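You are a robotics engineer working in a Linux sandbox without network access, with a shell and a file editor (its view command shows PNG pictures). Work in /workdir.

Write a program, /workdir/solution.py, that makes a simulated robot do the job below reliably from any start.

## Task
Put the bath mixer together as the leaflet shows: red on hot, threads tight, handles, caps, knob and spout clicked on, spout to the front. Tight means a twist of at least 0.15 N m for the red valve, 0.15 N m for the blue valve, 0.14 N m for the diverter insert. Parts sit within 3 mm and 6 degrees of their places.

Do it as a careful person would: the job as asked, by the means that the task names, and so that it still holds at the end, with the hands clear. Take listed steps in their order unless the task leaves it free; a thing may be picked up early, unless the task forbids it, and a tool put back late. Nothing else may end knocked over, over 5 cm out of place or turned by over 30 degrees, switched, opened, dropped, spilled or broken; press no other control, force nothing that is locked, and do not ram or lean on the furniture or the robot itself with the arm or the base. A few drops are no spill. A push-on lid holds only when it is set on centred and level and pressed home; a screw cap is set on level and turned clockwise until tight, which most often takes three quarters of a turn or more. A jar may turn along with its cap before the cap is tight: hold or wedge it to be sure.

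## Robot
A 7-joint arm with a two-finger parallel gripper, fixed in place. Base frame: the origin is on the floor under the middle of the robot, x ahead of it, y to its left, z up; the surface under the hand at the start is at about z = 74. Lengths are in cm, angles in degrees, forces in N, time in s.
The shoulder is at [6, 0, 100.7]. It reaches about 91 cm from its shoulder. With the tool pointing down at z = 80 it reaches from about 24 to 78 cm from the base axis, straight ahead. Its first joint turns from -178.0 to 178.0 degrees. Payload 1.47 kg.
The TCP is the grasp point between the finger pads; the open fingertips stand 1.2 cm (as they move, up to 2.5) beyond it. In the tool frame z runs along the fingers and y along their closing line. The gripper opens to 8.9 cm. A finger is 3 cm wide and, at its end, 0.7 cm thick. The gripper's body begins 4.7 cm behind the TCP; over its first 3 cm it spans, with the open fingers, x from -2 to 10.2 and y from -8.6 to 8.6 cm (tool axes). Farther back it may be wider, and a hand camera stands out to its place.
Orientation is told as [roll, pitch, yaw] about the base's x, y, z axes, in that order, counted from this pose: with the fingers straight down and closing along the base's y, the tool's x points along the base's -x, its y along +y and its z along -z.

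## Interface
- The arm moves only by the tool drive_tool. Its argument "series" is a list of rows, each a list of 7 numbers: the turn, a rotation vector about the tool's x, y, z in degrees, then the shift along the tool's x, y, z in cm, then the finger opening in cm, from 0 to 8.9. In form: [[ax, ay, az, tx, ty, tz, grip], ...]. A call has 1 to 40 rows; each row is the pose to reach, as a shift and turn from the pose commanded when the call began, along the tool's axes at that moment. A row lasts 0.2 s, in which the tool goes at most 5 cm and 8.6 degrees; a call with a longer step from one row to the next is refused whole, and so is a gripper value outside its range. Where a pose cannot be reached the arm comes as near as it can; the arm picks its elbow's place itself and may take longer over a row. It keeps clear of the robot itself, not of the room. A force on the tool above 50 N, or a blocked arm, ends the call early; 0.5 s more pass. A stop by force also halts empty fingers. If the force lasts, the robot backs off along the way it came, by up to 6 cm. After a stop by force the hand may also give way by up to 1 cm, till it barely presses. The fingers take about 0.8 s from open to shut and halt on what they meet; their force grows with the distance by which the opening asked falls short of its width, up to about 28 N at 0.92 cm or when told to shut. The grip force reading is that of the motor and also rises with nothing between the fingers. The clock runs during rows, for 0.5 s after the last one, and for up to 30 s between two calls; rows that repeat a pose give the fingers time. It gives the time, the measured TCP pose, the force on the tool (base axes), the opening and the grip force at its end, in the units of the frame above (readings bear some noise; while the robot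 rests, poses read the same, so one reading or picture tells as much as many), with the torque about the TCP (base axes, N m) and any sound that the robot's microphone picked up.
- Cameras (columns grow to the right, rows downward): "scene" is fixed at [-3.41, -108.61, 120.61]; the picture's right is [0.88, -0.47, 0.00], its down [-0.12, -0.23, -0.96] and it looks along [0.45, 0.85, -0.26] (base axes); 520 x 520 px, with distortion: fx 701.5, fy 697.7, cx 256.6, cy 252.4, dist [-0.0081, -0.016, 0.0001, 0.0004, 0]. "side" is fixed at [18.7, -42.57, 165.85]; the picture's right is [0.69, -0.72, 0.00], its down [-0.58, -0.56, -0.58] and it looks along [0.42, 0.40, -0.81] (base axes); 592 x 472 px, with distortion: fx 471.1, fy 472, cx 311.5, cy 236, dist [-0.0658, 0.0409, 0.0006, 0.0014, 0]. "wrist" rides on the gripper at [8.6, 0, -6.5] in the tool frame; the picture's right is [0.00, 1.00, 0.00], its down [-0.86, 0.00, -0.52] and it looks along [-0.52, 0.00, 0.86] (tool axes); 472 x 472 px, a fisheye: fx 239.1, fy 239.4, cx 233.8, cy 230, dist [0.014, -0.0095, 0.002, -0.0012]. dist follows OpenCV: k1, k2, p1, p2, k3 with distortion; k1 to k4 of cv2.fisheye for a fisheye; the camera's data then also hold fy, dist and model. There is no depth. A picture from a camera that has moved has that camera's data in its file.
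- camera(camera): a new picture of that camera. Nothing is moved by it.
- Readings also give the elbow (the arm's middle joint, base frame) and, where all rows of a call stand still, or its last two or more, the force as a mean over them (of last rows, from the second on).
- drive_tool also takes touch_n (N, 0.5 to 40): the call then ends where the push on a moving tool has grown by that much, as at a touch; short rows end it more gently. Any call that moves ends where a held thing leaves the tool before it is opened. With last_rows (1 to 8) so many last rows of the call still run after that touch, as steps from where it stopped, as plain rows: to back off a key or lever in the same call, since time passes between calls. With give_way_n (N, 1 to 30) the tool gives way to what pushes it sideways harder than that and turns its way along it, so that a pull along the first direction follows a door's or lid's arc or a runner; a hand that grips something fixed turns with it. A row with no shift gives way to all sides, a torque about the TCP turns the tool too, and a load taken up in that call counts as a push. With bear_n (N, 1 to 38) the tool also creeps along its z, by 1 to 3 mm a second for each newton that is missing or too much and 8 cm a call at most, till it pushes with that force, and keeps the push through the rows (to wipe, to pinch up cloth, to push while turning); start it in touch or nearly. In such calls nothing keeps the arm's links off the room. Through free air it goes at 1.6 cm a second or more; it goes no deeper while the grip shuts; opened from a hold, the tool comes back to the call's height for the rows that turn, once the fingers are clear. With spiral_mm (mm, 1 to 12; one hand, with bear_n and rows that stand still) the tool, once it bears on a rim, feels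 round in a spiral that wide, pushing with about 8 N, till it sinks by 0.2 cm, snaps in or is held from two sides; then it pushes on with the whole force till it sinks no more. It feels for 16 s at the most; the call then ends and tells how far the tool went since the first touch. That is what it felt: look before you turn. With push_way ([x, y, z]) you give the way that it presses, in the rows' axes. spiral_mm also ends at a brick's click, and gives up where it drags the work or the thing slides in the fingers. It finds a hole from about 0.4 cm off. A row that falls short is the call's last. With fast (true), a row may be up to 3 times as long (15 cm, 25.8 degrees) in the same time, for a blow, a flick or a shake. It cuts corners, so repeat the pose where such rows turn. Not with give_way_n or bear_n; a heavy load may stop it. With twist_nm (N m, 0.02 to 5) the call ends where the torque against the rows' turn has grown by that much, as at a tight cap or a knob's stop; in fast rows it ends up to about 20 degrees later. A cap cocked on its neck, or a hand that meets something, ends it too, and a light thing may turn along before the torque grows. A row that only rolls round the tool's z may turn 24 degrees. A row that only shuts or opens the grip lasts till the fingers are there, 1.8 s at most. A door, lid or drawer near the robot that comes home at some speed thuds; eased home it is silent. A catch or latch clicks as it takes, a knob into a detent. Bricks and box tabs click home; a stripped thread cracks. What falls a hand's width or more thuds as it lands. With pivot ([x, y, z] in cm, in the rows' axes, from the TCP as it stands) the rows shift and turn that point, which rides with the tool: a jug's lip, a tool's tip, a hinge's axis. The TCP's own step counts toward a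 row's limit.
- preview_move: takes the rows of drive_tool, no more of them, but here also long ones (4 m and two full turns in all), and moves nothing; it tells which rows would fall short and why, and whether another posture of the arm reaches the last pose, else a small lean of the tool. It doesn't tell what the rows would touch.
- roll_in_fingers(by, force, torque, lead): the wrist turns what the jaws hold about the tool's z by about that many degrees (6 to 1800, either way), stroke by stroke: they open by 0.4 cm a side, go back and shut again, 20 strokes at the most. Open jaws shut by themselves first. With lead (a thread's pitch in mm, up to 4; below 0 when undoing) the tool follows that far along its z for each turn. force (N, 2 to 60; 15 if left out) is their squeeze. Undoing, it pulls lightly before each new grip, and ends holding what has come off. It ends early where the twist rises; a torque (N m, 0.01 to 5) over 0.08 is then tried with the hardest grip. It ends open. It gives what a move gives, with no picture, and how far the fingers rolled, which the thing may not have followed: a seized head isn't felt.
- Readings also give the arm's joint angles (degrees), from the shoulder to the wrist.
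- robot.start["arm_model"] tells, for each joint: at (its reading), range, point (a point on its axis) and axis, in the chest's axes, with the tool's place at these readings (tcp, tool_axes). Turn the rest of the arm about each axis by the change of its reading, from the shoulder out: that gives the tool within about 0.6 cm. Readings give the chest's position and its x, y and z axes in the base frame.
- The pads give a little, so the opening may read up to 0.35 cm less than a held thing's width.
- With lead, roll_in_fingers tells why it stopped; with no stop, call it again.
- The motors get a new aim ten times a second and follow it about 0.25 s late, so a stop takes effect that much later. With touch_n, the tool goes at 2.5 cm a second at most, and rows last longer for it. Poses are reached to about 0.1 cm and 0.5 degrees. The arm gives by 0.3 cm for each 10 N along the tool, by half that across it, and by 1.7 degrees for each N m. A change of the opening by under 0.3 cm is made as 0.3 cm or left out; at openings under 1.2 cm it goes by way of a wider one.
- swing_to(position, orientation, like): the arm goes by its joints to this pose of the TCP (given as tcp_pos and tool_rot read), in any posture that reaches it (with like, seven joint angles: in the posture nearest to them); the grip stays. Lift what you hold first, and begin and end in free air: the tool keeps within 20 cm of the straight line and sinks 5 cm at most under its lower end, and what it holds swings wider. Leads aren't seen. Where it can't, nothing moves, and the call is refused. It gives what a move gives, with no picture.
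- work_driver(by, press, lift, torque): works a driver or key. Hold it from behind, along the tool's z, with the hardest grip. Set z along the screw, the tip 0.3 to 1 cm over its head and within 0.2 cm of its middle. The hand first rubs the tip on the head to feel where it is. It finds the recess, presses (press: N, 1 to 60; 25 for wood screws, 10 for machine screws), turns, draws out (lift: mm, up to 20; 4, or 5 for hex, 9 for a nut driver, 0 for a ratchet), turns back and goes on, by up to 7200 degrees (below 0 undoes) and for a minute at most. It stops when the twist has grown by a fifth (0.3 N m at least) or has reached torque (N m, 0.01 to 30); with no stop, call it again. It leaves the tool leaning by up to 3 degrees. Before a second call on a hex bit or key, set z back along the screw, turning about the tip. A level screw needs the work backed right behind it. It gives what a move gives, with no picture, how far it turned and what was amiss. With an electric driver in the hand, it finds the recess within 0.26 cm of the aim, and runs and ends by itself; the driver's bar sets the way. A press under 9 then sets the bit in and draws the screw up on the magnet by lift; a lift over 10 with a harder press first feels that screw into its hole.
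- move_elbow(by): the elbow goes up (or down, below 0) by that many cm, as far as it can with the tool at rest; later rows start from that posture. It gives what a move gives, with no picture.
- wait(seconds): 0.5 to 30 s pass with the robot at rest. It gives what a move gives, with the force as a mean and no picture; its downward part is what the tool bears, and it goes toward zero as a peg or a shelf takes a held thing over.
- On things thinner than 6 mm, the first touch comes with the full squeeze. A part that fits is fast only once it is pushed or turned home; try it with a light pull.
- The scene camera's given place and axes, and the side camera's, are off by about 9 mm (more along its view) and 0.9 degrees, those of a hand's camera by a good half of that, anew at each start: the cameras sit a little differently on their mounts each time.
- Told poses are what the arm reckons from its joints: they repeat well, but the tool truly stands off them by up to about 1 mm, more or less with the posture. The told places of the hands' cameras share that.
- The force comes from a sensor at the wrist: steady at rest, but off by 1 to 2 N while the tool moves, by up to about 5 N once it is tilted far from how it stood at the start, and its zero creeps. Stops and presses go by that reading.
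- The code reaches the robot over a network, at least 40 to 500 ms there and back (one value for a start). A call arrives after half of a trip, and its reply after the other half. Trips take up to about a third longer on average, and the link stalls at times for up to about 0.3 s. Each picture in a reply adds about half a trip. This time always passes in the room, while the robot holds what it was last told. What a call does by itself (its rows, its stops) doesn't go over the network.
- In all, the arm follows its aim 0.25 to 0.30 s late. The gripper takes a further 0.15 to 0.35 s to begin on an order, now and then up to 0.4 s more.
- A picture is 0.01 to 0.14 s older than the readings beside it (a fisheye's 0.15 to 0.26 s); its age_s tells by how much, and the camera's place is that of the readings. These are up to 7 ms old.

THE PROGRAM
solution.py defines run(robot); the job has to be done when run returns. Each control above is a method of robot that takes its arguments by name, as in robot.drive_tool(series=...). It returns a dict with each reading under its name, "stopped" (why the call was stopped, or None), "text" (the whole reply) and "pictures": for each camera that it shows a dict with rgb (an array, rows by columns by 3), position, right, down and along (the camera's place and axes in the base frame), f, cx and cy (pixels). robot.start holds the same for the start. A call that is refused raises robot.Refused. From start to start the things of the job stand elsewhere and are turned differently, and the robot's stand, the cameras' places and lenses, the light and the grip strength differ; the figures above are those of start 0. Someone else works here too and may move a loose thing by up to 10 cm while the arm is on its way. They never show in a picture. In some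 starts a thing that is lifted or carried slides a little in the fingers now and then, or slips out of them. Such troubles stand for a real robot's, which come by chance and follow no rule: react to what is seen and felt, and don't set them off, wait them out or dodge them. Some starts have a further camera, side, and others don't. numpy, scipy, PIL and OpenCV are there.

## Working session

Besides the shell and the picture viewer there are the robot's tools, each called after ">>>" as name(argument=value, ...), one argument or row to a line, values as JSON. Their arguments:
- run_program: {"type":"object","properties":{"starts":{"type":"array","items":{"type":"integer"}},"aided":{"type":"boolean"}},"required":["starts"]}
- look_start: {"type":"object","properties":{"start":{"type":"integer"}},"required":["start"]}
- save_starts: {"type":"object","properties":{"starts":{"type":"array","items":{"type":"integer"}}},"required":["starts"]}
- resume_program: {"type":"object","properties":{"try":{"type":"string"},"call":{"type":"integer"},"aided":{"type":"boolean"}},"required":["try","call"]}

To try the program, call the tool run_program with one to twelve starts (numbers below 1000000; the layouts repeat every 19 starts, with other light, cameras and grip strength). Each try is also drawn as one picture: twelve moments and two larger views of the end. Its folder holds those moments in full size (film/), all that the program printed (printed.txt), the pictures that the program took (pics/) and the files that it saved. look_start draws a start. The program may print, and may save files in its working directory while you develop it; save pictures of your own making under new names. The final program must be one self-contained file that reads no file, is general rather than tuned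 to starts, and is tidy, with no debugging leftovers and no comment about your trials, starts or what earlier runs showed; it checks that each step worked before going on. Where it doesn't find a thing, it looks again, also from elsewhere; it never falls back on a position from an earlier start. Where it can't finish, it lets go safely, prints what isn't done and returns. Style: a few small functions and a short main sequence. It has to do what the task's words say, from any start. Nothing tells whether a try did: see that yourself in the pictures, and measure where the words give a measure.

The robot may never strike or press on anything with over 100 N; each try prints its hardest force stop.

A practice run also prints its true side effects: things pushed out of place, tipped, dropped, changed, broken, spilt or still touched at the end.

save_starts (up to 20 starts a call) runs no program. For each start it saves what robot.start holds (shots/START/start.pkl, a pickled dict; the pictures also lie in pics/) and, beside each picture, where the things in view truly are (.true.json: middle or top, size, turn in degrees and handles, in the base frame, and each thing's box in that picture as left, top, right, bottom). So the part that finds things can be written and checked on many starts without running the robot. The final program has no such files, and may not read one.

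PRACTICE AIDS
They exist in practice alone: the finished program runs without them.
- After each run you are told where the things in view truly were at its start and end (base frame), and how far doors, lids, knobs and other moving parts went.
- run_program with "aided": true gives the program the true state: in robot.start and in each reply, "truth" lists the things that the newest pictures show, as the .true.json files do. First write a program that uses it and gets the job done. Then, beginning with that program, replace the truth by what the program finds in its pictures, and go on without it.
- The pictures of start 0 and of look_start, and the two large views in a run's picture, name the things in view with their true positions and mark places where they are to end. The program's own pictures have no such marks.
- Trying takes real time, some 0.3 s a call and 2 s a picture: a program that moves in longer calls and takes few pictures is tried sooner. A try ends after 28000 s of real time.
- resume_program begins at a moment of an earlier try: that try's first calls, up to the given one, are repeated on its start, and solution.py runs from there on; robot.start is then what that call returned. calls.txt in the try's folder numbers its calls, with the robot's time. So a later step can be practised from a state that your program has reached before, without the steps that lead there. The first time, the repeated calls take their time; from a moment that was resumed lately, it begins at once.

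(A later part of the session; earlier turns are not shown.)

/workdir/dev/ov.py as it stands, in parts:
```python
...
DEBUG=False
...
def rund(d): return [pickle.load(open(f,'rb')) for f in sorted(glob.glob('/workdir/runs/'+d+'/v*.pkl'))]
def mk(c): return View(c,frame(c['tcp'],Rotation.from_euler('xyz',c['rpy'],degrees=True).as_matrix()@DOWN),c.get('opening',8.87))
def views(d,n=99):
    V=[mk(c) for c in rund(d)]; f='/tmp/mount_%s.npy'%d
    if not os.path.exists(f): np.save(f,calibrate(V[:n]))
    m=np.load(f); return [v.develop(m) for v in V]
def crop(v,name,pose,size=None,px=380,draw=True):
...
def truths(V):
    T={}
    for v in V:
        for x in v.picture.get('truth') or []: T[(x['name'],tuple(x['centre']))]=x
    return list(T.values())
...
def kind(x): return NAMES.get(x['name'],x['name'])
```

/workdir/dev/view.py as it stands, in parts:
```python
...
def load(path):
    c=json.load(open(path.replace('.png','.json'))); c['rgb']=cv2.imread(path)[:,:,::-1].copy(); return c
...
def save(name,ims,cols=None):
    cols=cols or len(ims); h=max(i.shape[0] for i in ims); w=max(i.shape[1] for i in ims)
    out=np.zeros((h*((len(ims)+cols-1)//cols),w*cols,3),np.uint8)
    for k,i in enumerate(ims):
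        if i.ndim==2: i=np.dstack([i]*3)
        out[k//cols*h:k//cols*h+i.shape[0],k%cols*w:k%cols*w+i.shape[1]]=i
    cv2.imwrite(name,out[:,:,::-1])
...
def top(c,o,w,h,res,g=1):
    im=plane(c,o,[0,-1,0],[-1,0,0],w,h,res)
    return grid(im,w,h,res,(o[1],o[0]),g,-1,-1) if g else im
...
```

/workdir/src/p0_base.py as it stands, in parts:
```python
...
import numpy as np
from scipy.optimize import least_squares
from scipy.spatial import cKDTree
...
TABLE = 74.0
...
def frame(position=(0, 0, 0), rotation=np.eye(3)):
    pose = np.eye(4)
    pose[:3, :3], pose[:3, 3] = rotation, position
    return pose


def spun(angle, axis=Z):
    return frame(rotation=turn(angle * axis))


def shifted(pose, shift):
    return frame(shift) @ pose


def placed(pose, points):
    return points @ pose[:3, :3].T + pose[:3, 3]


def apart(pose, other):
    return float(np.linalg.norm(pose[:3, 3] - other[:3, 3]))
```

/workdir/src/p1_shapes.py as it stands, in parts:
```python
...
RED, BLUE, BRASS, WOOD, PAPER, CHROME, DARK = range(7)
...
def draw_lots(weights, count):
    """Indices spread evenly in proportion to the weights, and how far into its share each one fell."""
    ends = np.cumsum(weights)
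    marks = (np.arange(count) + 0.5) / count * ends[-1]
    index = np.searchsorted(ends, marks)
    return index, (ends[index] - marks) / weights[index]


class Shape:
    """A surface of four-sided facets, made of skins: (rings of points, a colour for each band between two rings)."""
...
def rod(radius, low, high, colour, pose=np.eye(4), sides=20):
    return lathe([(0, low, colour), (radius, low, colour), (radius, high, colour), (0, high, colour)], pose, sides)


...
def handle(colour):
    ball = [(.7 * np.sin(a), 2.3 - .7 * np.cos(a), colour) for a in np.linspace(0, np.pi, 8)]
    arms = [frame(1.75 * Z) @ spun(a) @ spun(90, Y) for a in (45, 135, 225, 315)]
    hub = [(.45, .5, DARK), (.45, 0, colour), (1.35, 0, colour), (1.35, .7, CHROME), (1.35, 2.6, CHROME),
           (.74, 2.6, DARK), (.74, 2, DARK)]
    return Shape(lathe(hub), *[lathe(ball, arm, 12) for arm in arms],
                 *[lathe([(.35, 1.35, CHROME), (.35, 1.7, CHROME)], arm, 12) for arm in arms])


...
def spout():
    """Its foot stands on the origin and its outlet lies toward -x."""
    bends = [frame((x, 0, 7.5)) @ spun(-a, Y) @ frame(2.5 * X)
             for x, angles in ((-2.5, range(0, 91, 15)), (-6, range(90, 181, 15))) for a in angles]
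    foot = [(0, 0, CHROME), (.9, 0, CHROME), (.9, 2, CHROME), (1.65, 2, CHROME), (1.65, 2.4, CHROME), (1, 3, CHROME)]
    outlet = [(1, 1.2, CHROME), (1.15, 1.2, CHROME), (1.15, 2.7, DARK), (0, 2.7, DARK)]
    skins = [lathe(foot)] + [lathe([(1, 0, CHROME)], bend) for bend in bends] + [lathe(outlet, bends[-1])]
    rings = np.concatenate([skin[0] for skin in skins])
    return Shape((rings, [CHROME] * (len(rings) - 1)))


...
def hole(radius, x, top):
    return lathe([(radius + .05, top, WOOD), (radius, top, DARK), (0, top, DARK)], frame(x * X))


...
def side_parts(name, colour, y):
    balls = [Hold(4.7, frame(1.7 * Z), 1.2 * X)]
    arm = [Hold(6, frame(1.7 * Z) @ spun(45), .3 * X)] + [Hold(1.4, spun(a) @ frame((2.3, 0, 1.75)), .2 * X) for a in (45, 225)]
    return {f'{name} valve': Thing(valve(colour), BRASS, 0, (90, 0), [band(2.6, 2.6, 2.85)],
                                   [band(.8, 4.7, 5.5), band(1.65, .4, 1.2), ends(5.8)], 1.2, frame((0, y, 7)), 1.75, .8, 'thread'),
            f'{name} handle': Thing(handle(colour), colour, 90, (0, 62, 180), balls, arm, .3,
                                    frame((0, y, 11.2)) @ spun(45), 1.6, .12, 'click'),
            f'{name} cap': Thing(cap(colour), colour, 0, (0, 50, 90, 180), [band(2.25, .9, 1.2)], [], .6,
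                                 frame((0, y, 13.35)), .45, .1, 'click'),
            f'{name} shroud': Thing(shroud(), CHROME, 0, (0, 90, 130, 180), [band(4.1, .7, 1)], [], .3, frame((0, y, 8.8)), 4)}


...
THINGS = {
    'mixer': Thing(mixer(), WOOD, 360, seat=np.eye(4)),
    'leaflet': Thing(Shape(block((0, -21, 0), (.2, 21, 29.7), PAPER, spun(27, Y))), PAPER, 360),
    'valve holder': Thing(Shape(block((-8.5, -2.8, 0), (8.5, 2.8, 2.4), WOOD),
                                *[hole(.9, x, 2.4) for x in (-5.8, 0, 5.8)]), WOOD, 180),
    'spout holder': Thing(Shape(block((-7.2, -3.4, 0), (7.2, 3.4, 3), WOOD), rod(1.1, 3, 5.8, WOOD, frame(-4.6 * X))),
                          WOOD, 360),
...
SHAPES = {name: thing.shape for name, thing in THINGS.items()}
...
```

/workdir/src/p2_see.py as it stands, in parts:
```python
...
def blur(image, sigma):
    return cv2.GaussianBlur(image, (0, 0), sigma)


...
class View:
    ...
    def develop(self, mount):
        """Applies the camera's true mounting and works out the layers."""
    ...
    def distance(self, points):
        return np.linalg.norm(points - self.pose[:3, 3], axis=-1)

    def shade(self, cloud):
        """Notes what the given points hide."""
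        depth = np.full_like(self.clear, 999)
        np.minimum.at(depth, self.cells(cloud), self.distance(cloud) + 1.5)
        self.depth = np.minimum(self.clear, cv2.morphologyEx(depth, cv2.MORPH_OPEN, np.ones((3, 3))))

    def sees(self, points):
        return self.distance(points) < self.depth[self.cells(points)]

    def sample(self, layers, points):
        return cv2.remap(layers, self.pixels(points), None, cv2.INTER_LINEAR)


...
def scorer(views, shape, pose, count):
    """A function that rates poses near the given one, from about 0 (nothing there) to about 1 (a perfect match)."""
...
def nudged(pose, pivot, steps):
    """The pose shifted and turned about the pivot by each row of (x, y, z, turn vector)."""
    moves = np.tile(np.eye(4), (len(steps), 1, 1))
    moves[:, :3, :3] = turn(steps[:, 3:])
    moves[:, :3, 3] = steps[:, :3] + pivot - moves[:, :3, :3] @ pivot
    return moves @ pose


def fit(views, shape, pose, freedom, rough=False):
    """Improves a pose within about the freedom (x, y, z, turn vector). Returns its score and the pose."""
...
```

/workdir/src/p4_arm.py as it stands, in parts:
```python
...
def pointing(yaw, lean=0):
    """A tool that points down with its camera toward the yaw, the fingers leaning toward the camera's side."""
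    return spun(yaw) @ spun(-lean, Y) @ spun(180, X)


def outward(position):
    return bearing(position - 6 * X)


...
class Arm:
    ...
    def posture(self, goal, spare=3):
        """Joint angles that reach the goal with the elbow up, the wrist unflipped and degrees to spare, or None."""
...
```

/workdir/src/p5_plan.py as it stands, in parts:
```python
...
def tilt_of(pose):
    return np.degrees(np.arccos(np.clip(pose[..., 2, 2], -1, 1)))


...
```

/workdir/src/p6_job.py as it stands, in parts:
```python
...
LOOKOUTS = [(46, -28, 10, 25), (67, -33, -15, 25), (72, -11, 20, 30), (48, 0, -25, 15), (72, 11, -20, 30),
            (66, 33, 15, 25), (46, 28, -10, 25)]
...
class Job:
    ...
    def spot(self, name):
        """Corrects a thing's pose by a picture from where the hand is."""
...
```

View /tmp/a.png

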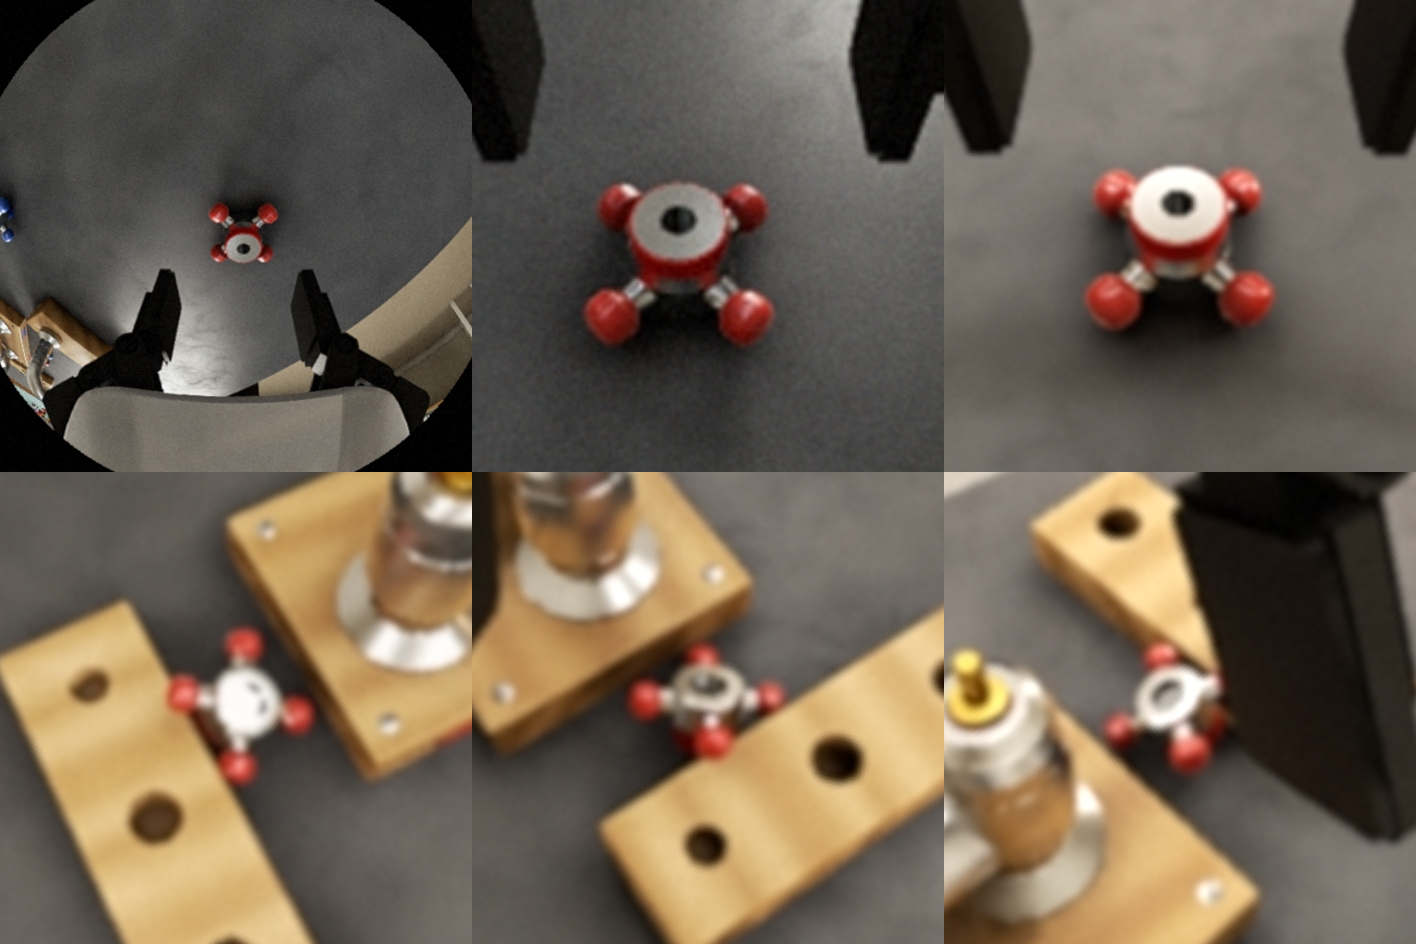

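```bash
cd /workdir/dev; export OMP_NUM_THREADS=1; grep -h " found " ../runs/021_start*/log.txt | grep -v None | awk '{n=$3; i=4; if ($4 !~ /^-?[0-9]/) {n=$3" "$4; i=5}; print n "|" $i}' | sort -t'|' -k1,1 -k2,2n | awk -F'|' '{a[$1]=a[$1]" "$2} END{for(k in a) print k":"a[k]}' | cut -c1-260; python3 - <<'E'
from ov import *
ims=[]
for s,c in ((4,(59.4,-13.2,77.1)),(9,(59.4,-20,78.5))):
    V=views('016_start%d'%s); T=[x for x in truths(V) if 'spout' in x['name'] and 'ring' not in x['name']]; print(T)
    p=frame(np.array(c)-SHAPES['spout'].middle); V=sorted(V,key=lambda v:v.distance(np.array(c)))
    ims+=[crop(v,'spout',p,size=24,px=370,draw=False) for v in V[:4]]
C=rund('021_start24'); V=[mk(c).develop(C[-1]['mount']) for c in C[-7:]]; c=(37.6,5.6,75.4)
p=frame(np.array(c)-SHAPES['spout'].middle); V=sorted(V,key=lambda v:v.distance(np.array(c))+99*(not v.sees(np.array(c))))
ims+=[crop(v,'spout',p,size=24,px=370,draw=False) for v in V[:4]]
save('/tmp/a.png',ims,4)
E
```

```text
red cap: 0.63 0.64 0.64 0.67 0.68 0.68 0.68 0.72 0.76 0.79 0.79 0.81 0.83 0.85 0.86 0.87 0.88 0.89 0.9 0.91 0.91 0.91 0.91 0.92 0.92 0.92 0.93 0.93 0.94 0.95 0.95 0.95 0.95 0.96
insert: 0.35 0.43 0.47 0.47 0.49 0.49 0.5 0.53 0.55 0.56 0.57 0.58 0.61 0.63 0.63 0.67
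blue valve: 0.4 0.43 0.44 0.47 0.47 0.5 0.5 0.5 0.53 0.56 0.56 0.58 0.62 0.64
valve holder: 0.96 0.97 0.98 0.99 1.0 1.01 1.01 1.01 1.01 1.02 1.02 1.02 1.02 1.02 1.03 1.04 1.04 1.04 1.04 1.04 1.04 1.05 1.05 1.05 1.06 1.06 1.06 1.06 1.06 1.07 1.08 1.08 1.08 1.08 1.09 1.11 1.11 1.12 1.12 1.12 1.12 1.12 1.12 1.13 1.13 1.14 1.14 1.15 1.15 1.
red handle: 0.11 0.11 0.11 0.12 0.13 0.14 0.36 0.36 0.36 0.39 0.4 0.41 0.57 0.6 0.64 0.65 0.65 0.68 0.68 0.69 0.7 0.7 0.71 0.71 0.72 0.72 0.73 0.73 0.73 0.76 0.77 0.77
ring: 0.83 0.83 0.83 0.86 0.88 0.88 0.89 0.9 0.9 0.98 0.99 1.0 1.0 1.0 1.0 1.0 1.01 1.01 1.03 1.04 1.04 1.08 1.08 1.09 1.1 1.1 1.11 1.12 1.15 1.19 1.2 1.21 1.23 1.27
spout holder: 0.76 0.77 0.77 0.78 0.79 0.8 0.8 0.82 0.82 0.82 0.83 0.84 0.84 0.84 0.84 0.84 0.84 0.85 0.85 0.85 0.85 0.85 0.86 0.87 0.87 0.88 0.88 0.88 0.88 0.89 0.89 0.89 0.9 0.9 0.9 0.91 0.91 0.92 0.92 0.93 0.93 0.94 0.94 0.94 1.01 1.02 1.02 1.04 1.04 1.04
red shroud: 0.82 0.82 0.83 0.84 0.85 0.85 0.85 0.85 0.87 0.88 0.88 0.88 0.88 0.92 0.96 0.98 0.98 1.03
leaflet: 1.02 1.03 1.03 1.07 1.08 1.1 1.11 1.12 1.12 1.12 1.12 1.12 1.12 1.12 1.12 1.12 1.12 1.12 1.12 1.12 1.13 1.13 1.14 1.14 1.14 1.14 1.15 1.15 1.15 1.15 1.15 1.15 1.15 1.15 1.16 1.16 1.16 1.16 1.16 1.16 1.16 1.16 1.16 1.16 1.17 1.18 1.18 1.2 1.22 1.25
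spout: 0.02 0.02 0.03 0.03 0.03 0.03 0.03 0.03 0.03 0.06 0.07 0.08 0.13 0.14 0.14 0.3 0.31 0.31 0.31 0.33 0.33 0.4 0.4 0.4 0.42 0.5 0.51 0.54 0.57 0.59 0.61 0.61 0.62 0.63 0.63 0.65 0.65 0.66 0.66 0.67 0.68 0.68 0.69 0.69 0.69 0.7 0.7 0.7 0.71 0.75
blue handle: 0.58 0.59 0.59 0.6 0.6 0.61 0.61 0.62 0.62 0.63 0.65 0.66 0.66 0.67 0.67 0.67 0.67 0.68 0.68 0.69 0.69 0.69 0.7 0.7 0.71 0.71 0.72 0.72 0.74 0.74 0.75 0.76 0.8
red valve: 0.5 0.53 0.57 0.59 0.6 0.6 0.64 0.65 0.66 0.67 0.69 0.73
knob: 0.6 0.64 0.67 0.68 0.68 0.73 0.74 0.75 0.76 0.77 0.78 0.78 0.8 0.8 0.8 0.83 0.83 0.83 0.83 0.83 0.84 0.84 0.85 0.85 0.86 0.86 0.86 0.86 0.87 0.87 0.88 0.88 0.89 0.91
blue shroud: 0.75 0.78 0.78 0.79 0.79 0.79 0.8 0.8 0.81 0.81 0.81 0.82 0.84 0.84 0.86 0.87 0.88 0.88 0.9 0.95
blue cap: 0.62 0.66 0.66 0.67 0.69 0.69 0.69 0.71 0.71 0.74 0.77 0.77 0.77 0.78 0.79 0.79 0.8 0.8 0.8 0.81 0.82 0.83 0.83 0.84 0.85 0.86 0.86 0.87 0.89 0.93 0.95 0.95 0.97 0.97
[{'name': 'swan spout', 'centre': [59.4, -13.2, 77.1], 'size': [3.3, 11.3, 11.0], 'yaw': -114.0, 'tilt': 40, 'foot_top_z': [69.8, 84.4]}, {'name': 'spout holder', 'centre': [59.0, -21.0, 76.9], 'size': [6.8, 14.4, 5.8], 'yaw': -90.0, 'tilt': 0, 'foot_top_z': [74.0, 79.8]}]
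[{'name': 'swan spout', 'centre': [59.5, -20.6, 78.5], 'size': [3.3, 11.3, 11.0], 'yaw': 6.0, 'tilt': 15, 'foot_top_z': [71.7, 85.3]}, {'name': 'spout holder', 'centre': [59.0, -21.1, 76.9], 'size': [6.8, 14.4, 5.8], 'yaw': -90.0, 'tilt': 0, 'foot_top_z': [74.0, 79.8]}]
```

View /tmp/a.png

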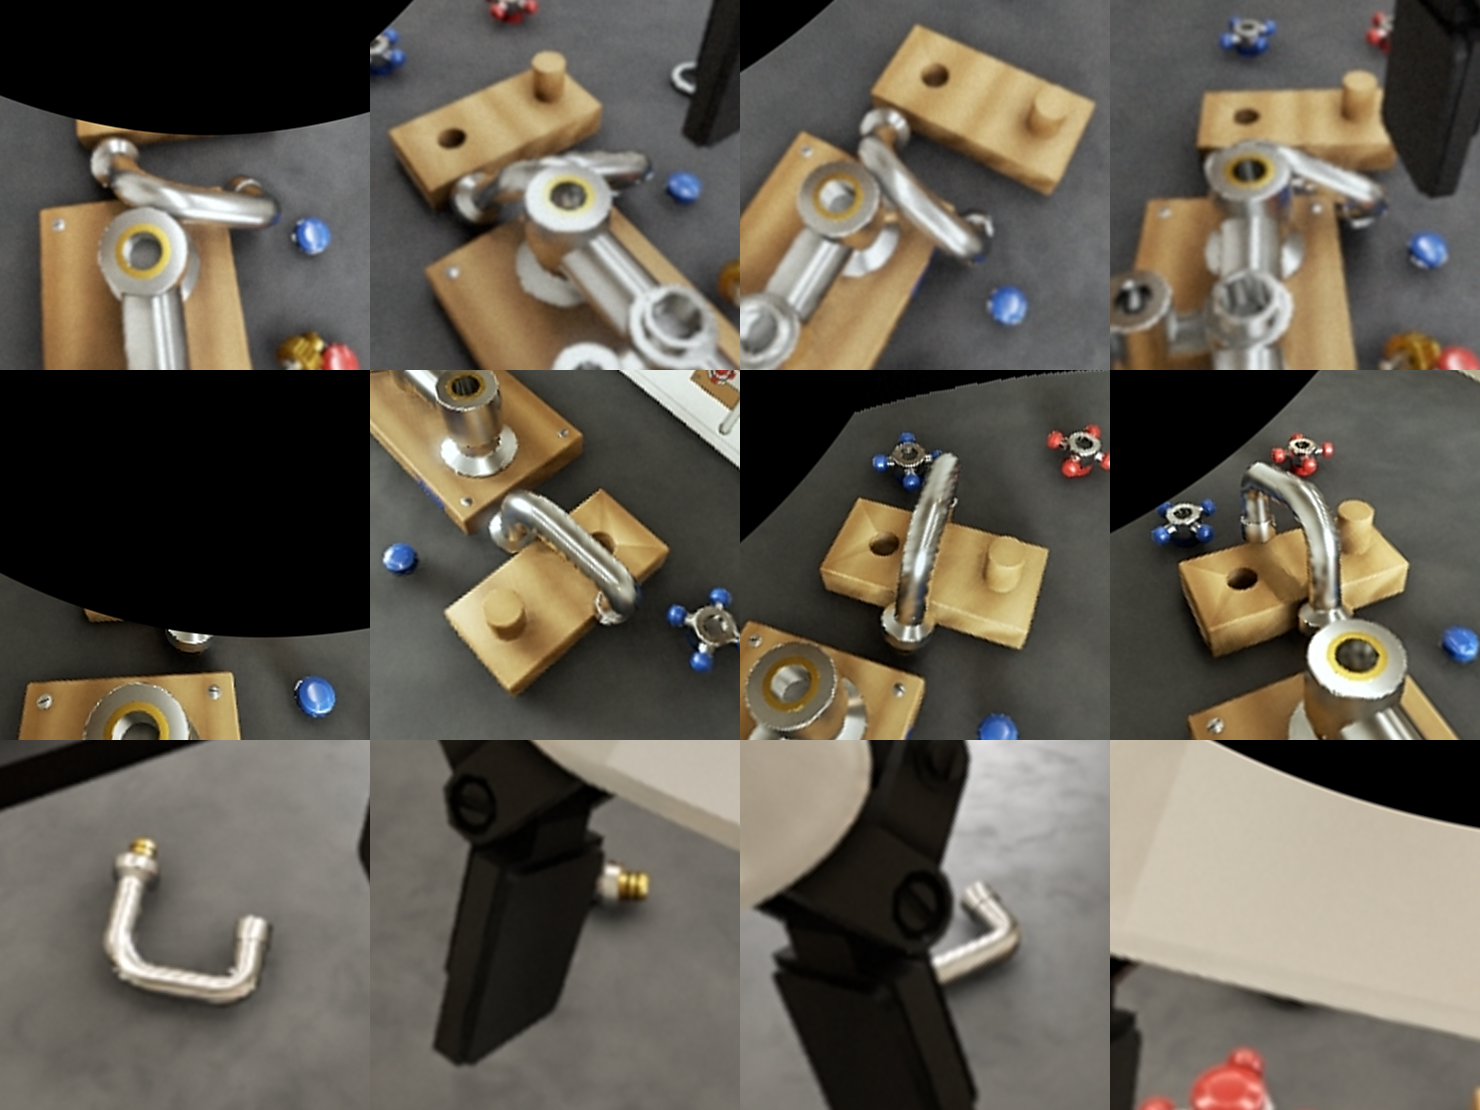

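```bash
cd /workdir/dev; export OMP_NUM_THREADS=1; cat > cov.py <<'E'
from mock import *
C=rund('021_start24'); c=C[0]; v0=mk(c).develop(C[-1]['mount']); rel=np.linalg.inv(v0.tool)@v0.pose
arm=Arm(R)
def cover(L):
    G=np.stack(np.meshgrid(np.arange(24,92,4),np.arange(-60,61,4),[75.],indexing='ij'),-1)[:,:,0]; n=0
    for x,y,yaw,lean in L:
        t=frame((x,y,97))@pointing(outward(np.array([x,y,0]))+yaw,lean); j=arm.posture(t,8)
        if j is None: print('unreach',x,y)
        v0.pose=t@rel; n=n+(v0.sees(G)&(v0.distance(G)<42))
    for x,row in zip(G[::-1,0,0],n[::-1]): print('%3d'%x,' '.join(str(k) if k else '.' for k in row[::-1]))
cover(LOOKOUTS); print()
cover([(40,-36,60,0),(46, -28, 10, 25), (67, -33, -15, 25), (72, -11, 20, 30), (48, 0, -25, 15), (72, 11, -20, 30),(66, 33, 15, 25), (46, 28, -10, 25),(40,36,-60,0)]); print()
cover([(34,-12,-20,20),(38, -36, 20, 20), (64, -36, -15, 25), (72, -11, 20, 30), (50, 0, -25, 15), (72, 11, -20, 30),(64, 36, 15, 25), (38, 36, -20, 20),(34,12,20,20)])
E
python3 cov.py; python3 - <<'E'
from ov import *
from view import top
C=rund('021_start24'); ims=[]
for i in (0,3,6):
    c=dict(C[i]); ims.append(top(c,(50,0,74),180,120,3,10))
save('/tmp/a.png',ims,3)
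E
```

```text
 88 . 1 1 1 1 1 1 2 2 2 2 1 2 2 2 2 2 2 2 2 2 2 2 2 1 1 1 1 1 1 .
 84 1 1 1 1 1 1 2 2 2 2 2 2 2 2 2 2 2 2 2 2 2 2 2 2 2 1 1 1 1 1 1
 80 1 1 1 1 1 1 2 2 2 2 2 3 3 3 3 3 3 2 3 3 2 2 2 2 2 1 1 1 1 1 1
 76 1 1 1 1 1 2 3 3 3 3 3 4 4 3 3 3 3 3 4 3 3 3 3 3 3 2 1 1 1 1 1
 72 1 1 1 1 2 2 3 3 3 3 3 4 3 3 3 3 3 3 3 4 3 4 2 3 3 2 2 1 1 1 1
 68 1 1 1 2 2 2 3 2 2 2 4 3 4 3 3 3 3 3 4 3 4 4 3 2 2 2 2 2 1 1 1
 64 1 1 2 2 2 2 2 2 2 3 4 4 4 4 2 2 2 4 4 4 4 4 3 2 2 2 2 2 2 1 1
 60 1 2 2 2 2 2 2 2 2 4 4 4 4 3 2 1 2 3 4 4 4 4 3 2 2 2 2 2 2 2 1
 56 1 2 2 2 2 2 2 2 3 4 4 4 3 3 3 1 3 3 3 4 4 4 4 2 2 2 2 2 2 2 .
 52 . 2 2 2 2 1 2 2 2 3 4 4 3 3 3 2 3 3 3 3 4 3 3 2 1 1 2 2 2 2 .
 48 . 1 2 2 2 1 1 2 2 3 3 2 2 2 2 1 2 2 1 2 2 3 3 2 1 1 2 2 1 1 .
 44 . 1 1 1 2 1 1 1 2 1 1 2 1 1 1 1 1 1 1 2 2 2 2 1 1 1 1 1 1 1 .
 40 . . 1 1 1 1 1 1 1 1 1 2 2 1 1 1 1 1 1 2 2 2 1 1 1 1 1 1 1 . .
 36 . . 1 1 1 1 1 1 1 1 1 2 2 2 1 1 1 1 2 2 2 2 1 1 1 1 1 1 1 . .
 32 . . . 1 1 . . 1 1 1 1 1 2 1 1 1 1 . 2 2 2 1 1 1 . . 1 1 . . .
 28 . . . . 1 . . 1 1 1 1 1 . 1 1 1 1 . . 1 1 1 1 1 . . . . . . .
 24 . . . . . . . 1 1 1 . . . . . . . . . . . 1 1 1 . . . . . . .

 88 . 1 1 1 1 1 1 2 2 2 2 1 2 2 2 2 2 2 2 2 2 2 2 2 1 1 1 1 1 1 .
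 84 1 1 1 1 1 1 2 2 2 2 2 2 2 2 2 2 2 2 2 2 2 2 2 2 2 1 1 1 1 1 1
 80 1 1 1 1 1 1 2 2 2 2 2 3 3 3 3 3 3 2 3 3 2 2 2 2 2 1 1 1 1 1 1
 76 1 1 1 1 1 2 3 3 3 3 3 4 4 3 3 3 3 3 4 3 3 3 3 3 3 2 1 1 1 1 1
 72 1 1 1 1 2 2 3 3 3 3 3 4 3 3 3 3 3 3 3 4 3 4 2 3 3 2 2 1 1 1 1
 68 1 1 1 2 2 2 3 2 2 2 4 3 4 3 3 3 3 3 4 3 4 4 3 2 2 2 2 2 1 1 1
 64 1 1 2 2 2 2 2 2 2 3 4 4 4 4 2 2 2 4 4 4 4 4 3 2 2 2 2 2 2 1 1
 60 2 3 3 3 3 3 3 3 2 4 4 4 4 3 2 1 2 3 4 4 4 4 3 3 3 3 3 3 3 3 1
 56 2 3 3 3 3 3 3 3 4 5 5 4 3 3 3 1 3 3 3 4 5 5 5 3 3 3 3 3 3 3 1
 52 1 3 3 3 3 2 3 3 3 4 5 5 4 3 3 2 3 3 4 4 5 4 4 3 2 2 3 3 3 3 1
 48 1 2 3 3 3 2 2 3 3 4 4 3 3 3 2 1 2 3 2 3 3 4 4 3 2 2 3 3 2 2 1
 44 1 2 2 2 3 2 2 2 3 2 2 3 2 2 2 1 2 2 2 3 3 3 3 2 2 2 2 2 2 2 1
 40 1 1 2 2 2 2 2 2 2 2 2 3 3 2 1 1 1 2 2 3 3 3 2 2 2 2 2 2 2 1 1
 36 1 1 2 2 2 2 2 2 2 2 2 3 3 3 1 1 1 2 3 3 3 3 2 2 2 2 2 2 2 1 1
 32 1 1 1 2 2 1 1 2 2 2 2 2 3 1 1 1 1 1 3 3 3 2 2 2 1 1 2 2 1 1 .
 28 . 1 1 1 2 1 1 2 2 2 2 2 1 1 1 1 1 . 1 2 2 2 2 2 1 1 1 1 1 1 .
 24 . . 1 1 1 1 1 2 2 2 1 1 . . . . . . . 1 1 2 2 2 1 1 1 1 1 . .

 88 . 1 1 1 1 1 1 2 2 2 1 1 2 2 2 2 2 2 2 1 1 2 2 2 1 1 1 1 1 1 .
 84 1 1 1 1 1 1 2 2 2 2 2 1 2 2 3 3 2 2 2 1 2 2 2 2 2 1 1 1 1 1 1
 80 1 1 1 1 1 1 2 2 2 2 2 3 3 3 3 3 3 3 2 3 2 2 2 2 2 1 1 1 1 1 1
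 76 1 1 1 1 1 1 2 2 2 2 2 4 3 3 3 3 3 3 3 4 2 2 2 2 2 1 1 1 1 1 1
 72 1 1 1 1 1 1 2 2 2 2 2 3 3 3 3 3 3 3 3 3 2 3 1 2 2 1 1 1 1 1 1
 68 1 1 2 2 2 2 3 2 2 1 2 2 3 3 3 3 3 3 3 2 2 3 3 2 2 2 2 2 2 1 1
 64 1 2 2 2 2 2 2 2 2 4 5 3 4 4 2 2 3 4 4 3 5 5 4 2 2 2 2 2 2 2 1
 60 2 2 2 2 2 2 2 3 3 5 5 4 3 3 3 3 3 3 3 5 5 5 4 3 2 2 2 2 2 2 2
 56 2 2 2 2 2 2 3 3 4 5 5 5 3 3 4 3 4 3 3 5 5 5 5 3 3 2 2 2 2 2 2
 52 2 2 2 2 2 3 3 3 3 4 5 4 3 4 4 4 4 4 4 4 5 4 4 3 3 3 2 2 2 2 2
 48 1 2 2 2 2 2 2 3 3 4 2 3 3 3 3 3 3 3 3 3 3 4 4 3 3 2 2 2 2 2 1
 44 1 1 2 2 2 2 2 3 3 2 2 3 3 3 3 3 3 3 3 3 3 3 4 3 2 2 2 2 2 1 1
 40 1 1 1 1 2 2 2 2 2 2 2 3 3 3 3 3 3 2 3 3 3 3 2 2 2 2 2 1 1 1 1
 36 1 1 1 1 2 2 2 2 2 2 2 2 2 2 2 3 3 2 2 2 2 2 2 2 2 2 2 1 1 1 1
 32 1 1 1 1 1 2 2 2 2 2 2 1 2 2 3 3 3 1 1 2 2 2 2 2 2 2 1 1 1 1 1
 28 1 1 1 1 1 2 2 2 2 2 2 2 1 2 2 3 3 2 1 2 2 2 2 2 2 2 1 1 1 1 1
 24 . 1 1 1 . 2 2 2 2 2 2 1 1 2 2 2 2 1 1 1 2 2 2 2 2 2 . 1 1 1 .
```

View /tmp/a.png

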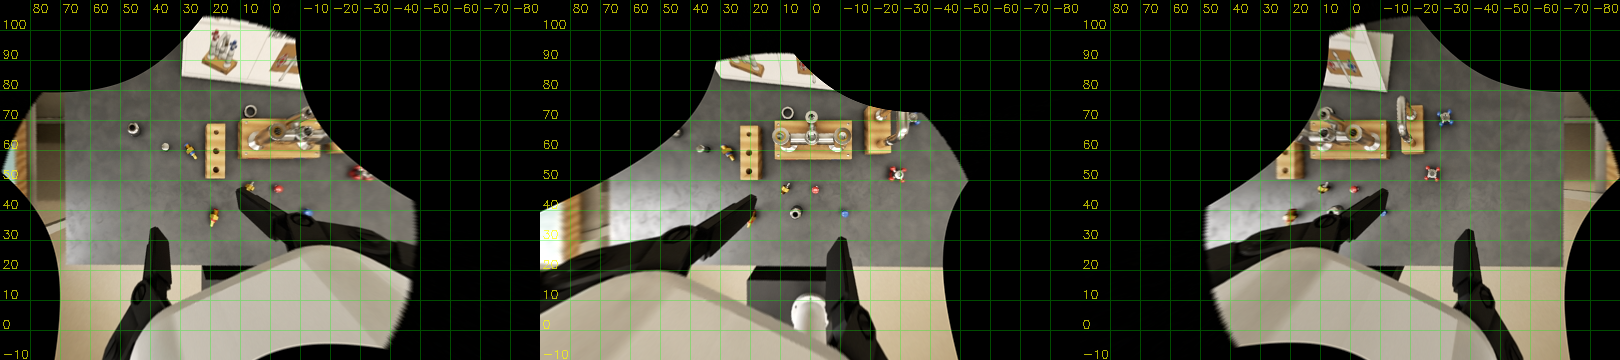

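```bash
cd /workdir/src; python3 - <<'E'
def sub(f,a,b):
    s=open(f).read(); assert a in s,(f,a); open(f,'w').write(s.replace(a,b))
f='p1_shapes.py'
sub(f,"hub = [(.45, .5, DARK), (.45, 0, colour),","hub = [(.45, .5, DARK), (.45, 0, CHROME),")
sub(f,"foot = [(0, 0, CHROME), (.9, 0, CHROME), (.9, 2, CHROME),","foot = [(0, 0, BRASS), (.9, 0, BRASS), (.9, 2, CHROME),")
sub(f,"""    rings = np.concatenate([skin[0] for skin in skins])
    return Shape((rings, [CHROME] * (len(rings) - 1)))""","""    rings = np.concatenate([skin[0] for skin in skins])
    return Shape((rings, [BRASS] * 2 + [CHROME] * (len(rings) - 4) + [DARK]))""")
sub(f,"(0, 62, 180)","(0, 57.5, 180)")
sub(f,"rod(1.1, 3, 5.8, WOOD, frame(-4.6 * X))),","rod(1.1, 3, 5.8, WOOD, frame(-4.6 * X)),\n                                hole(.95, 3.8, 3)),")
E
cat > p3_find.py <<'E'


# ---------------------------------------------------------------- finding things

SPACE = np.stack(np.meshgrid(np.arange(23, 95, .5), np.arange(-66, 66, .5), np.arange(.5, 13, .5) + TABLE, indexing='ij'), -1)
FLOOR = SPACE[:, :, 0] - .5 * Z
HOLDER_SEAT = frame((3.8, 0, 1))


def cloud_of(known):
    return np.vstack([np.zeros((0, 3))] + [placed(pose, SHAPES[name].cloud) for name, pose in known.items()])


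def cell_of(points):
    return np.clip(np.round((points - SPACE[0, 0, 0]) * 2).astype(int), 0, np.array(SPACE.shape[:3]) - 1)


def agreement(views, colour, points):
    """How well the views agree on a colour (for chrome: on edges and lights) at the points."""
    total, worth, flat = 0, 0.1, points.reshape(len(points), -1, 3)
    for view in views:
        layer = view.soft[..., colour]
        if colour == CHROME:
            layer = blur(np.hypot(view.sharp[..., 6], view.sharp[..., 7]), 1) * (1 - view.soft[..., WOOD]) + layer / 3
        weight = view.sees(flat) * np.minimum(1, 25 / view.distance(flat)) ** 3
        total, worth = total + weight * np.sqrt(abs(view.sample(np.ascontiguousarray(layer), flat))), worth + weight
    return ((total / worth) ** 2).reshape(points.shape[:-1])


def peaks(strength, count):
    index = np.flatnonzero((strength == maximum_filter(strength, 7)) & (strength > 0.01))
    return np.unravel_index(index[np.argsort(-strength.ravel()[index])[:count]], strength.shape)


def hints(views, colour, height, radius, count, cloud):
    """Free places on the table over which something of the colour shows."""
    free = np.ones(FLOOR.shape[:2], np.uint8)
    free[tuple(cell_of(cloud[cloud[:, 2] < TABLE + 3.5]).T[:2])] = 0
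    return FLOOR[peaks(blur(agreement(views, colour, FLOOR + height * Z) * cv2.erode(free, np.ones((3, 3))), radius * 2), count)]


def resting(shape, spot, rotation):
    """The pose of a shape that is turned so and rests on the spot."""
    middle, lowest = placed(rotation, shape.middle), placed(rotation, shape.cloud)[:, 2].min()
    return shifted(rotation, spot - [middle[0], middle[1], lowest])


def rest_poses(thing, spot, tilts):
    """The ways in which a thing can rest on the spot at these tilts."""
    step = 12 if thing.colour == WOOD else 30
    return [resting(thing.shape, spot, spun(yaw) @ spun(tilt, Y))
            for tilt in tilts for yaw in range(0, 360 if tilt % 180 else max(thing.repeat, 1), step)]


def best_of(fits, count):
    """The best (score, pose) pairs, leaving out near copies."""
    kept = []
    for score, pose in sorted(fits, key=lambda found: -found[0]):
        if len(kept) < count and not any(apart(pose, other) < 0.8 and pose[:3, 2] @ other[:3, 2] > .9 for _, other in kept):
            kept.append((score, pose))
    return kept


def search(views, shape, starts, reach, freedom):
    """The best fits within reach of the given poses; a freedom in z lets them leave their level."""
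    grid, freedom = np.arange(-reach, reach + 0.1, max(0.4, reach / 20)), np.array(freedom)
    steps, fits = np.array([(x, y, z, 0, 0, 0) for x in grid for y in grid for z in (grid if freedom[2] else [0])]), []
    for start in starts:
        poses = nudged(start, np.zeros(3), steps)
        scores = scorer(views, shape, start, 25)(poses, soft=True)
        fits.append((scores.max(), poses[scores.argmax()]))
    fits = [fit(views, shape, pose, freedom, rough=True) for _, pose in best_of(fits, 10)]
    return [fit(views, shape, pose, freedom / 2.5) for _, pose in best_of(fits, 5)]


def likeliest(shape, fits, cloud):
    """The best (score, pose), given that things neither sink into the table nor into each other."""
    tree, rated = cKDTree(cloud), [(0, None)]
    for score, pose in fits:
        points = placed(pose, shape.cloud[::7])
        sunk = (tree.query(points, distance_upper_bound=.4)[0] < .4) | (points[:, 2] < TABLE - .3)
        rated.append((score - sunk.mean(), pose))
    return max(rated, key=lambda found: found[0])


def find(views, name, known):
    """Looks for a thing that rests in its usual way, among those already known. Returns (score, pose)."""
    thing, shape, cloud = THINGS[name], SHAPES[name], cloud_of(known)
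    if name == 'mixer':
        starts = [resting(shape, spot, spun(yaw)) for spot in hints(views, WOOD, 2.2, 4, 3, cloud) for yaw in (-6, 0, 6)]
        found = search(views, shape, starts, 10, [.5, .5, 0, 0, 0, 3])
    elif name == 'leaflet':
        starts = [frame((82, 0, TABLE)) @ spun(yaw) for yaw in range(-25, 26, 5)]
        found = search(views, shape, starts, 20, [.5, .5, 0, 0, 0, 3])
    elif name == 'spout':
        starts = [known[holder] @ spun(yaw) @ HOLDER_SEAT for holder in {'spout holder'} & set(known) for yaw in (0, 180)]
        found = search(views, shape, starts, .4, [.5, .5, 0, 0, 0, 3])
    else:
        size = np.ptp(shape.cloud, axis=0)
        spots = hints(views, thing.colour, 1.2 if thing.tilts[0] else size[2] * .7, min(size[:2]) / 3,
                      10 if thing.colour == CHROME else 5, cloud)
        starts = [pose for spot in spots for pose in rest_poses(thing, spot, thing.tilts[:1])]
        found = search(views, shape, starts, 4 if thing.colour == WOOD else 1.6, [.5, .5, 0, 0, 0, 8 * (len(starts) > len(spots))])
    return likeliest(shape, found, cloud)


def presence(views, colour, known, box):
    """For the cells in a box of the space, how much speaks for something new of the colour; low cells are likelier."""
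    volume, taken = np.zeros(SPACE.shape[:3]), np.zeros(SPACE.shape[:3])
    volume[box] = agreement(views, colour, SPACE[box])
    taken[tuple(cell_of(cloud_of(known)).T)] = 1
    return volume * (1 - maximum_filter(taken, (5, 5, 1))) * (1 - (SPACE[..., 2] - TABLE) / 30)


def orientations(repeat):
    tilts, yaws = np.degrees(np.arccos(np.linspace(1, -1, 160))), np.arange(160) * 137.5
    return np.array([spun(yaw) @ spun(tilt, Y) @ spun(spin) for tilt, yaw in zip(tilts, yaws) for spin in range(0, repeat or 1, 18)])


def hunt(views, name, volume, spot):
    """The best fits for a thing near the spot, however it is turned."""
    thing, shape = THINGS[name], SHAPES[name]
    facets, _ = draw_lots(shape.areas * (shape.colours == thing.colour), 40)
    marks = shape.spots(facets) - 0.5 * shape.normals[facets]
    anchor = marks[np.argmin(np.linalg.norm(marks - shape.middle, axis=1))]
    near = np.linalg.norm(SPACE - spot, axis=-1) < np.ptp(shape.cloud, axis=0).max() / 2 + 1
    anchors, starts = SPACE[near][np.argsort(-volume[near])[:900:3]], []
    for rotation in orientations(thing.repeat):
        points = anchors[:, None] + placed(rotation, marks - anchor)
        scores = (volume[tuple(cell_of(points).T)].T * (points[..., 2] > TABLE)).mean(1)
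        starts.append((scores.max(), shifted(rotation, anchors[scores.argmax()] - placed(rotation, anchor))))
    return search(views, shape, [pose for _, pose in sorted(starts, key=lambda s: -s[0])[:200]], 0.8, [.4, .4, .4, 7, 7, 7])


def suspects(views, name, known):
    """Where a thing that is not in its usual pose may be: the best (score, pose) pairs."""
    volume = presence(views, THINGS[name].colour, known, np.s_[:])
    spots = SPACE[peaks(gaussian_filter(volume, 2), 6 if THINGS[name].colour == CHROME else 3)]
    fits = [likeliest(SHAPES[name], hunt(views, name, volume, spot), cloud_of(known)) for spot in spots]
    return best_of([found for found in fits if found[0] > 0.1], 3)


def find_all(views, known):
    """Adds the poses of all things that the views show to the known ones."""
    known = dict(known)
    for name in THINGS:
        if name not in known:
            score, pose = find(views, name, known)
            if DEBUG: DEBUG.found(name, score, pose)
            if score > 0.25:
                known[name] = pose
        if name in ('mixer', 'spout'):
            for view in views:
                view.shade(cloud_of(known))
    return known
E
sed -i 's/^from scipy.optimize import least_squares/from scipy.ndimage import gaussian_filter, maximum_filter\nfrom scipy.optimize import least_squares/' p0_base.py; sed -i '/^HOLDER_SEAT/d' p6_job.py
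cd ../dev; cat > t11.py <<'E'
from ov import *
import ov
CASES={'4':('016_start4',range(10),'spout'),'9':('016_start9',range(10),'spout'),'12':('016_start12',range(10),'spout'),
 '22':('021_start22',range(-7,0),'spout'),'24':('021_start24',range(-7,0),'spout'),'29':('021_start29',range(-7,0),'spout'),'32':('021_start32',range(-7,0),'spout'),'37':('021_start37',range(-7,0),'spout'),
 '21':('021_start21',range(42,49),'red handle'),'35':('021_start35',range(48,55),'red handle'),'35b':('021_start35',range(61,68),'red handle'),'4i':('016_start4',range(10),'insert')}
def case(k):
    d,ids,name=CASES[k]; C=rund(d)
    if 'known' in C[-1]:
        V=[mk(C[i]).develop(C[-1]['mount']) for i in ids]; c=C[ids[-1]]; known=dict(c['known'])
    else:
        V=views(d); known=pickle.load(open('W/W%s.pkl'%d[9:],'rb'))
    known.pop(name,None)
    for v in V: v.shade(cloud_of(known))
    return V,name,known
if __name__=='__main__':
  ims=[]
  for k in sys.argv[2:]:
    V,name,known=case(k); t=time.time(); S=suspects(V,name,known)
    T=[(x['centre'],x['tilt']) for x in truths(V) if kind(x)==name]
    print(k,'%.0fs'%(time.time()-t),T,[(round(s,2),placed(p,SHAPES[name].middle),round(tilt_of(p))) for s,p in S],flush=True)
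    if S:
        m=placed(S[0][1],SHAPES[name].middle); V=sorted(V,key=lambda v:v.distance(m)+99*(not v.sees(m)))
        ims+=[crop(v,name,S[0][1],px=250) for v in V[:3]]
  save(sys.argv[1],ims,6)
E
export OMP_NUM_THREADS=1 OPENBLAS_NUM_THREADS=1; python3 t11.py /tmp/a.png 4 9 12 22 24 29 > /tmp/m1.txt 2>&1 & python3 t11.py /tmp/b.png 32 37 21 35 35b 4i > /tmp/m2.txt 2>&1; wait; cat /tmp/m1.txt /tmp/m2.txt
```

```text
4 24s [([59.4, -13.2, 77.1], 40)] [(np.float64(0.77), array([ 59.56, -13.53,  76.76]), 38), (np.float64(0.26), array([77.19,  1.2 , 79.19]), 15), (np.float64(0.26), array([ 43.71, -18.09,  80.94]), 41)]
9 22s [([59.5, -20.6, 78.5], 15)] [(np.float64(0.72), array([ 59.52, -20.63,  78.56]), 18), (np.float64(0.44), array([ 60.1 , -20.5 ,  77.93]), 13), (np.float64(0.34), array([45.32, 17.89, 81.69]), 140)]
12 25s [([59.3, -19.8, 78.6], 13)] [(np.float64(0.74), array([ 59.21, -19.93,  78.26]), 18), (np.float64(0.36), array([45.45, 13.99, 81.47]), 158), (np.float64(0.31), array([44.  , 14.18, 81.48]), 166)]
22 22s [([46.9, -28.4, 75.4], 96)] [(np.float64(0.57), array([ 46.68, -28.57,  75.4 ]), 89), (np.float64(0.45), array([80.16, -6.04, 84.57]), 172), (np.float64(0.42), array([ 84.83, -12.34,  77.79]), 93)]
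24 22s [([37.6, 5.6, 75.4], 96)] [(np.float64(0.44), array([37.81,  5.26, 77.33]), 98), (np.float64(0.44), array([37.24,  5.78, 75.27]), 91), (np.float64(0.43), array([38.12,  5.32, 78.17]), 107)]
29 22s [([35.8, 7.7, 75.4], 95)] [(np.float64(0.55), array([34.96,  7.84, 75.55]), 100), (np.float64(0.53), array([35.65,  7.79, 75.39]), 91), (np.float64(0.48), array([81.33, 14.09, 76.23]), 64)]
32 20s [([35.1, -1.5, 75.4], 96)] [(np.float64(0.5), array([38.19, -2.75, 80.2 ]), 80), (np.float64(0.48), array([60.57,  3.58, 84.7 ]), 18), (np.float64(0.47), array([33.71,  0.41, 79.74]), 62)]
37 20s [([40.1, 19.7, 75.4], 96)] [(np.float64(0.53), array([40.22, 19.72, 75.44]), 93), (np.float64(0.37), array([84.97, 33.71, 79.15]), 76), (np.float64(0.34), array([84.35, 33.17, 79.66]), 85)]
21 7s [] [(np.float64(0.59), array([ 40.04, -55.35,  74.95]), 175), (np.float64(0.23), array([ 43.97, -47.95,  84.4 ]), 91)]
35 9s [([51.3, -17.7, 75.3], 180)] [(np.float64(0.73), array([ 51.29, -17.72,  75.21]), 180)]
35b 8s [([61.6, 24.5, 75.7], 25)] [(np.float64(0.63), array([61.66, 24.45, 75.61]), 22), (np.float64(0.14), array([49.38,  5.52, 78.22]), 36)]
4i 7s [([54.0, -1.7, 75.4], 63)] [(np.float64(0.31), array([53.89, -1.76, 75.11]), 57)]
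```

```bash
cd /tmp; python3 -c "
import cv2,numpy as np
cv2.imwrite('c.png',np.vstack([cv2.imread('a.png'),cv2.imread('b.png')]))"
```

```text
(no output)
```

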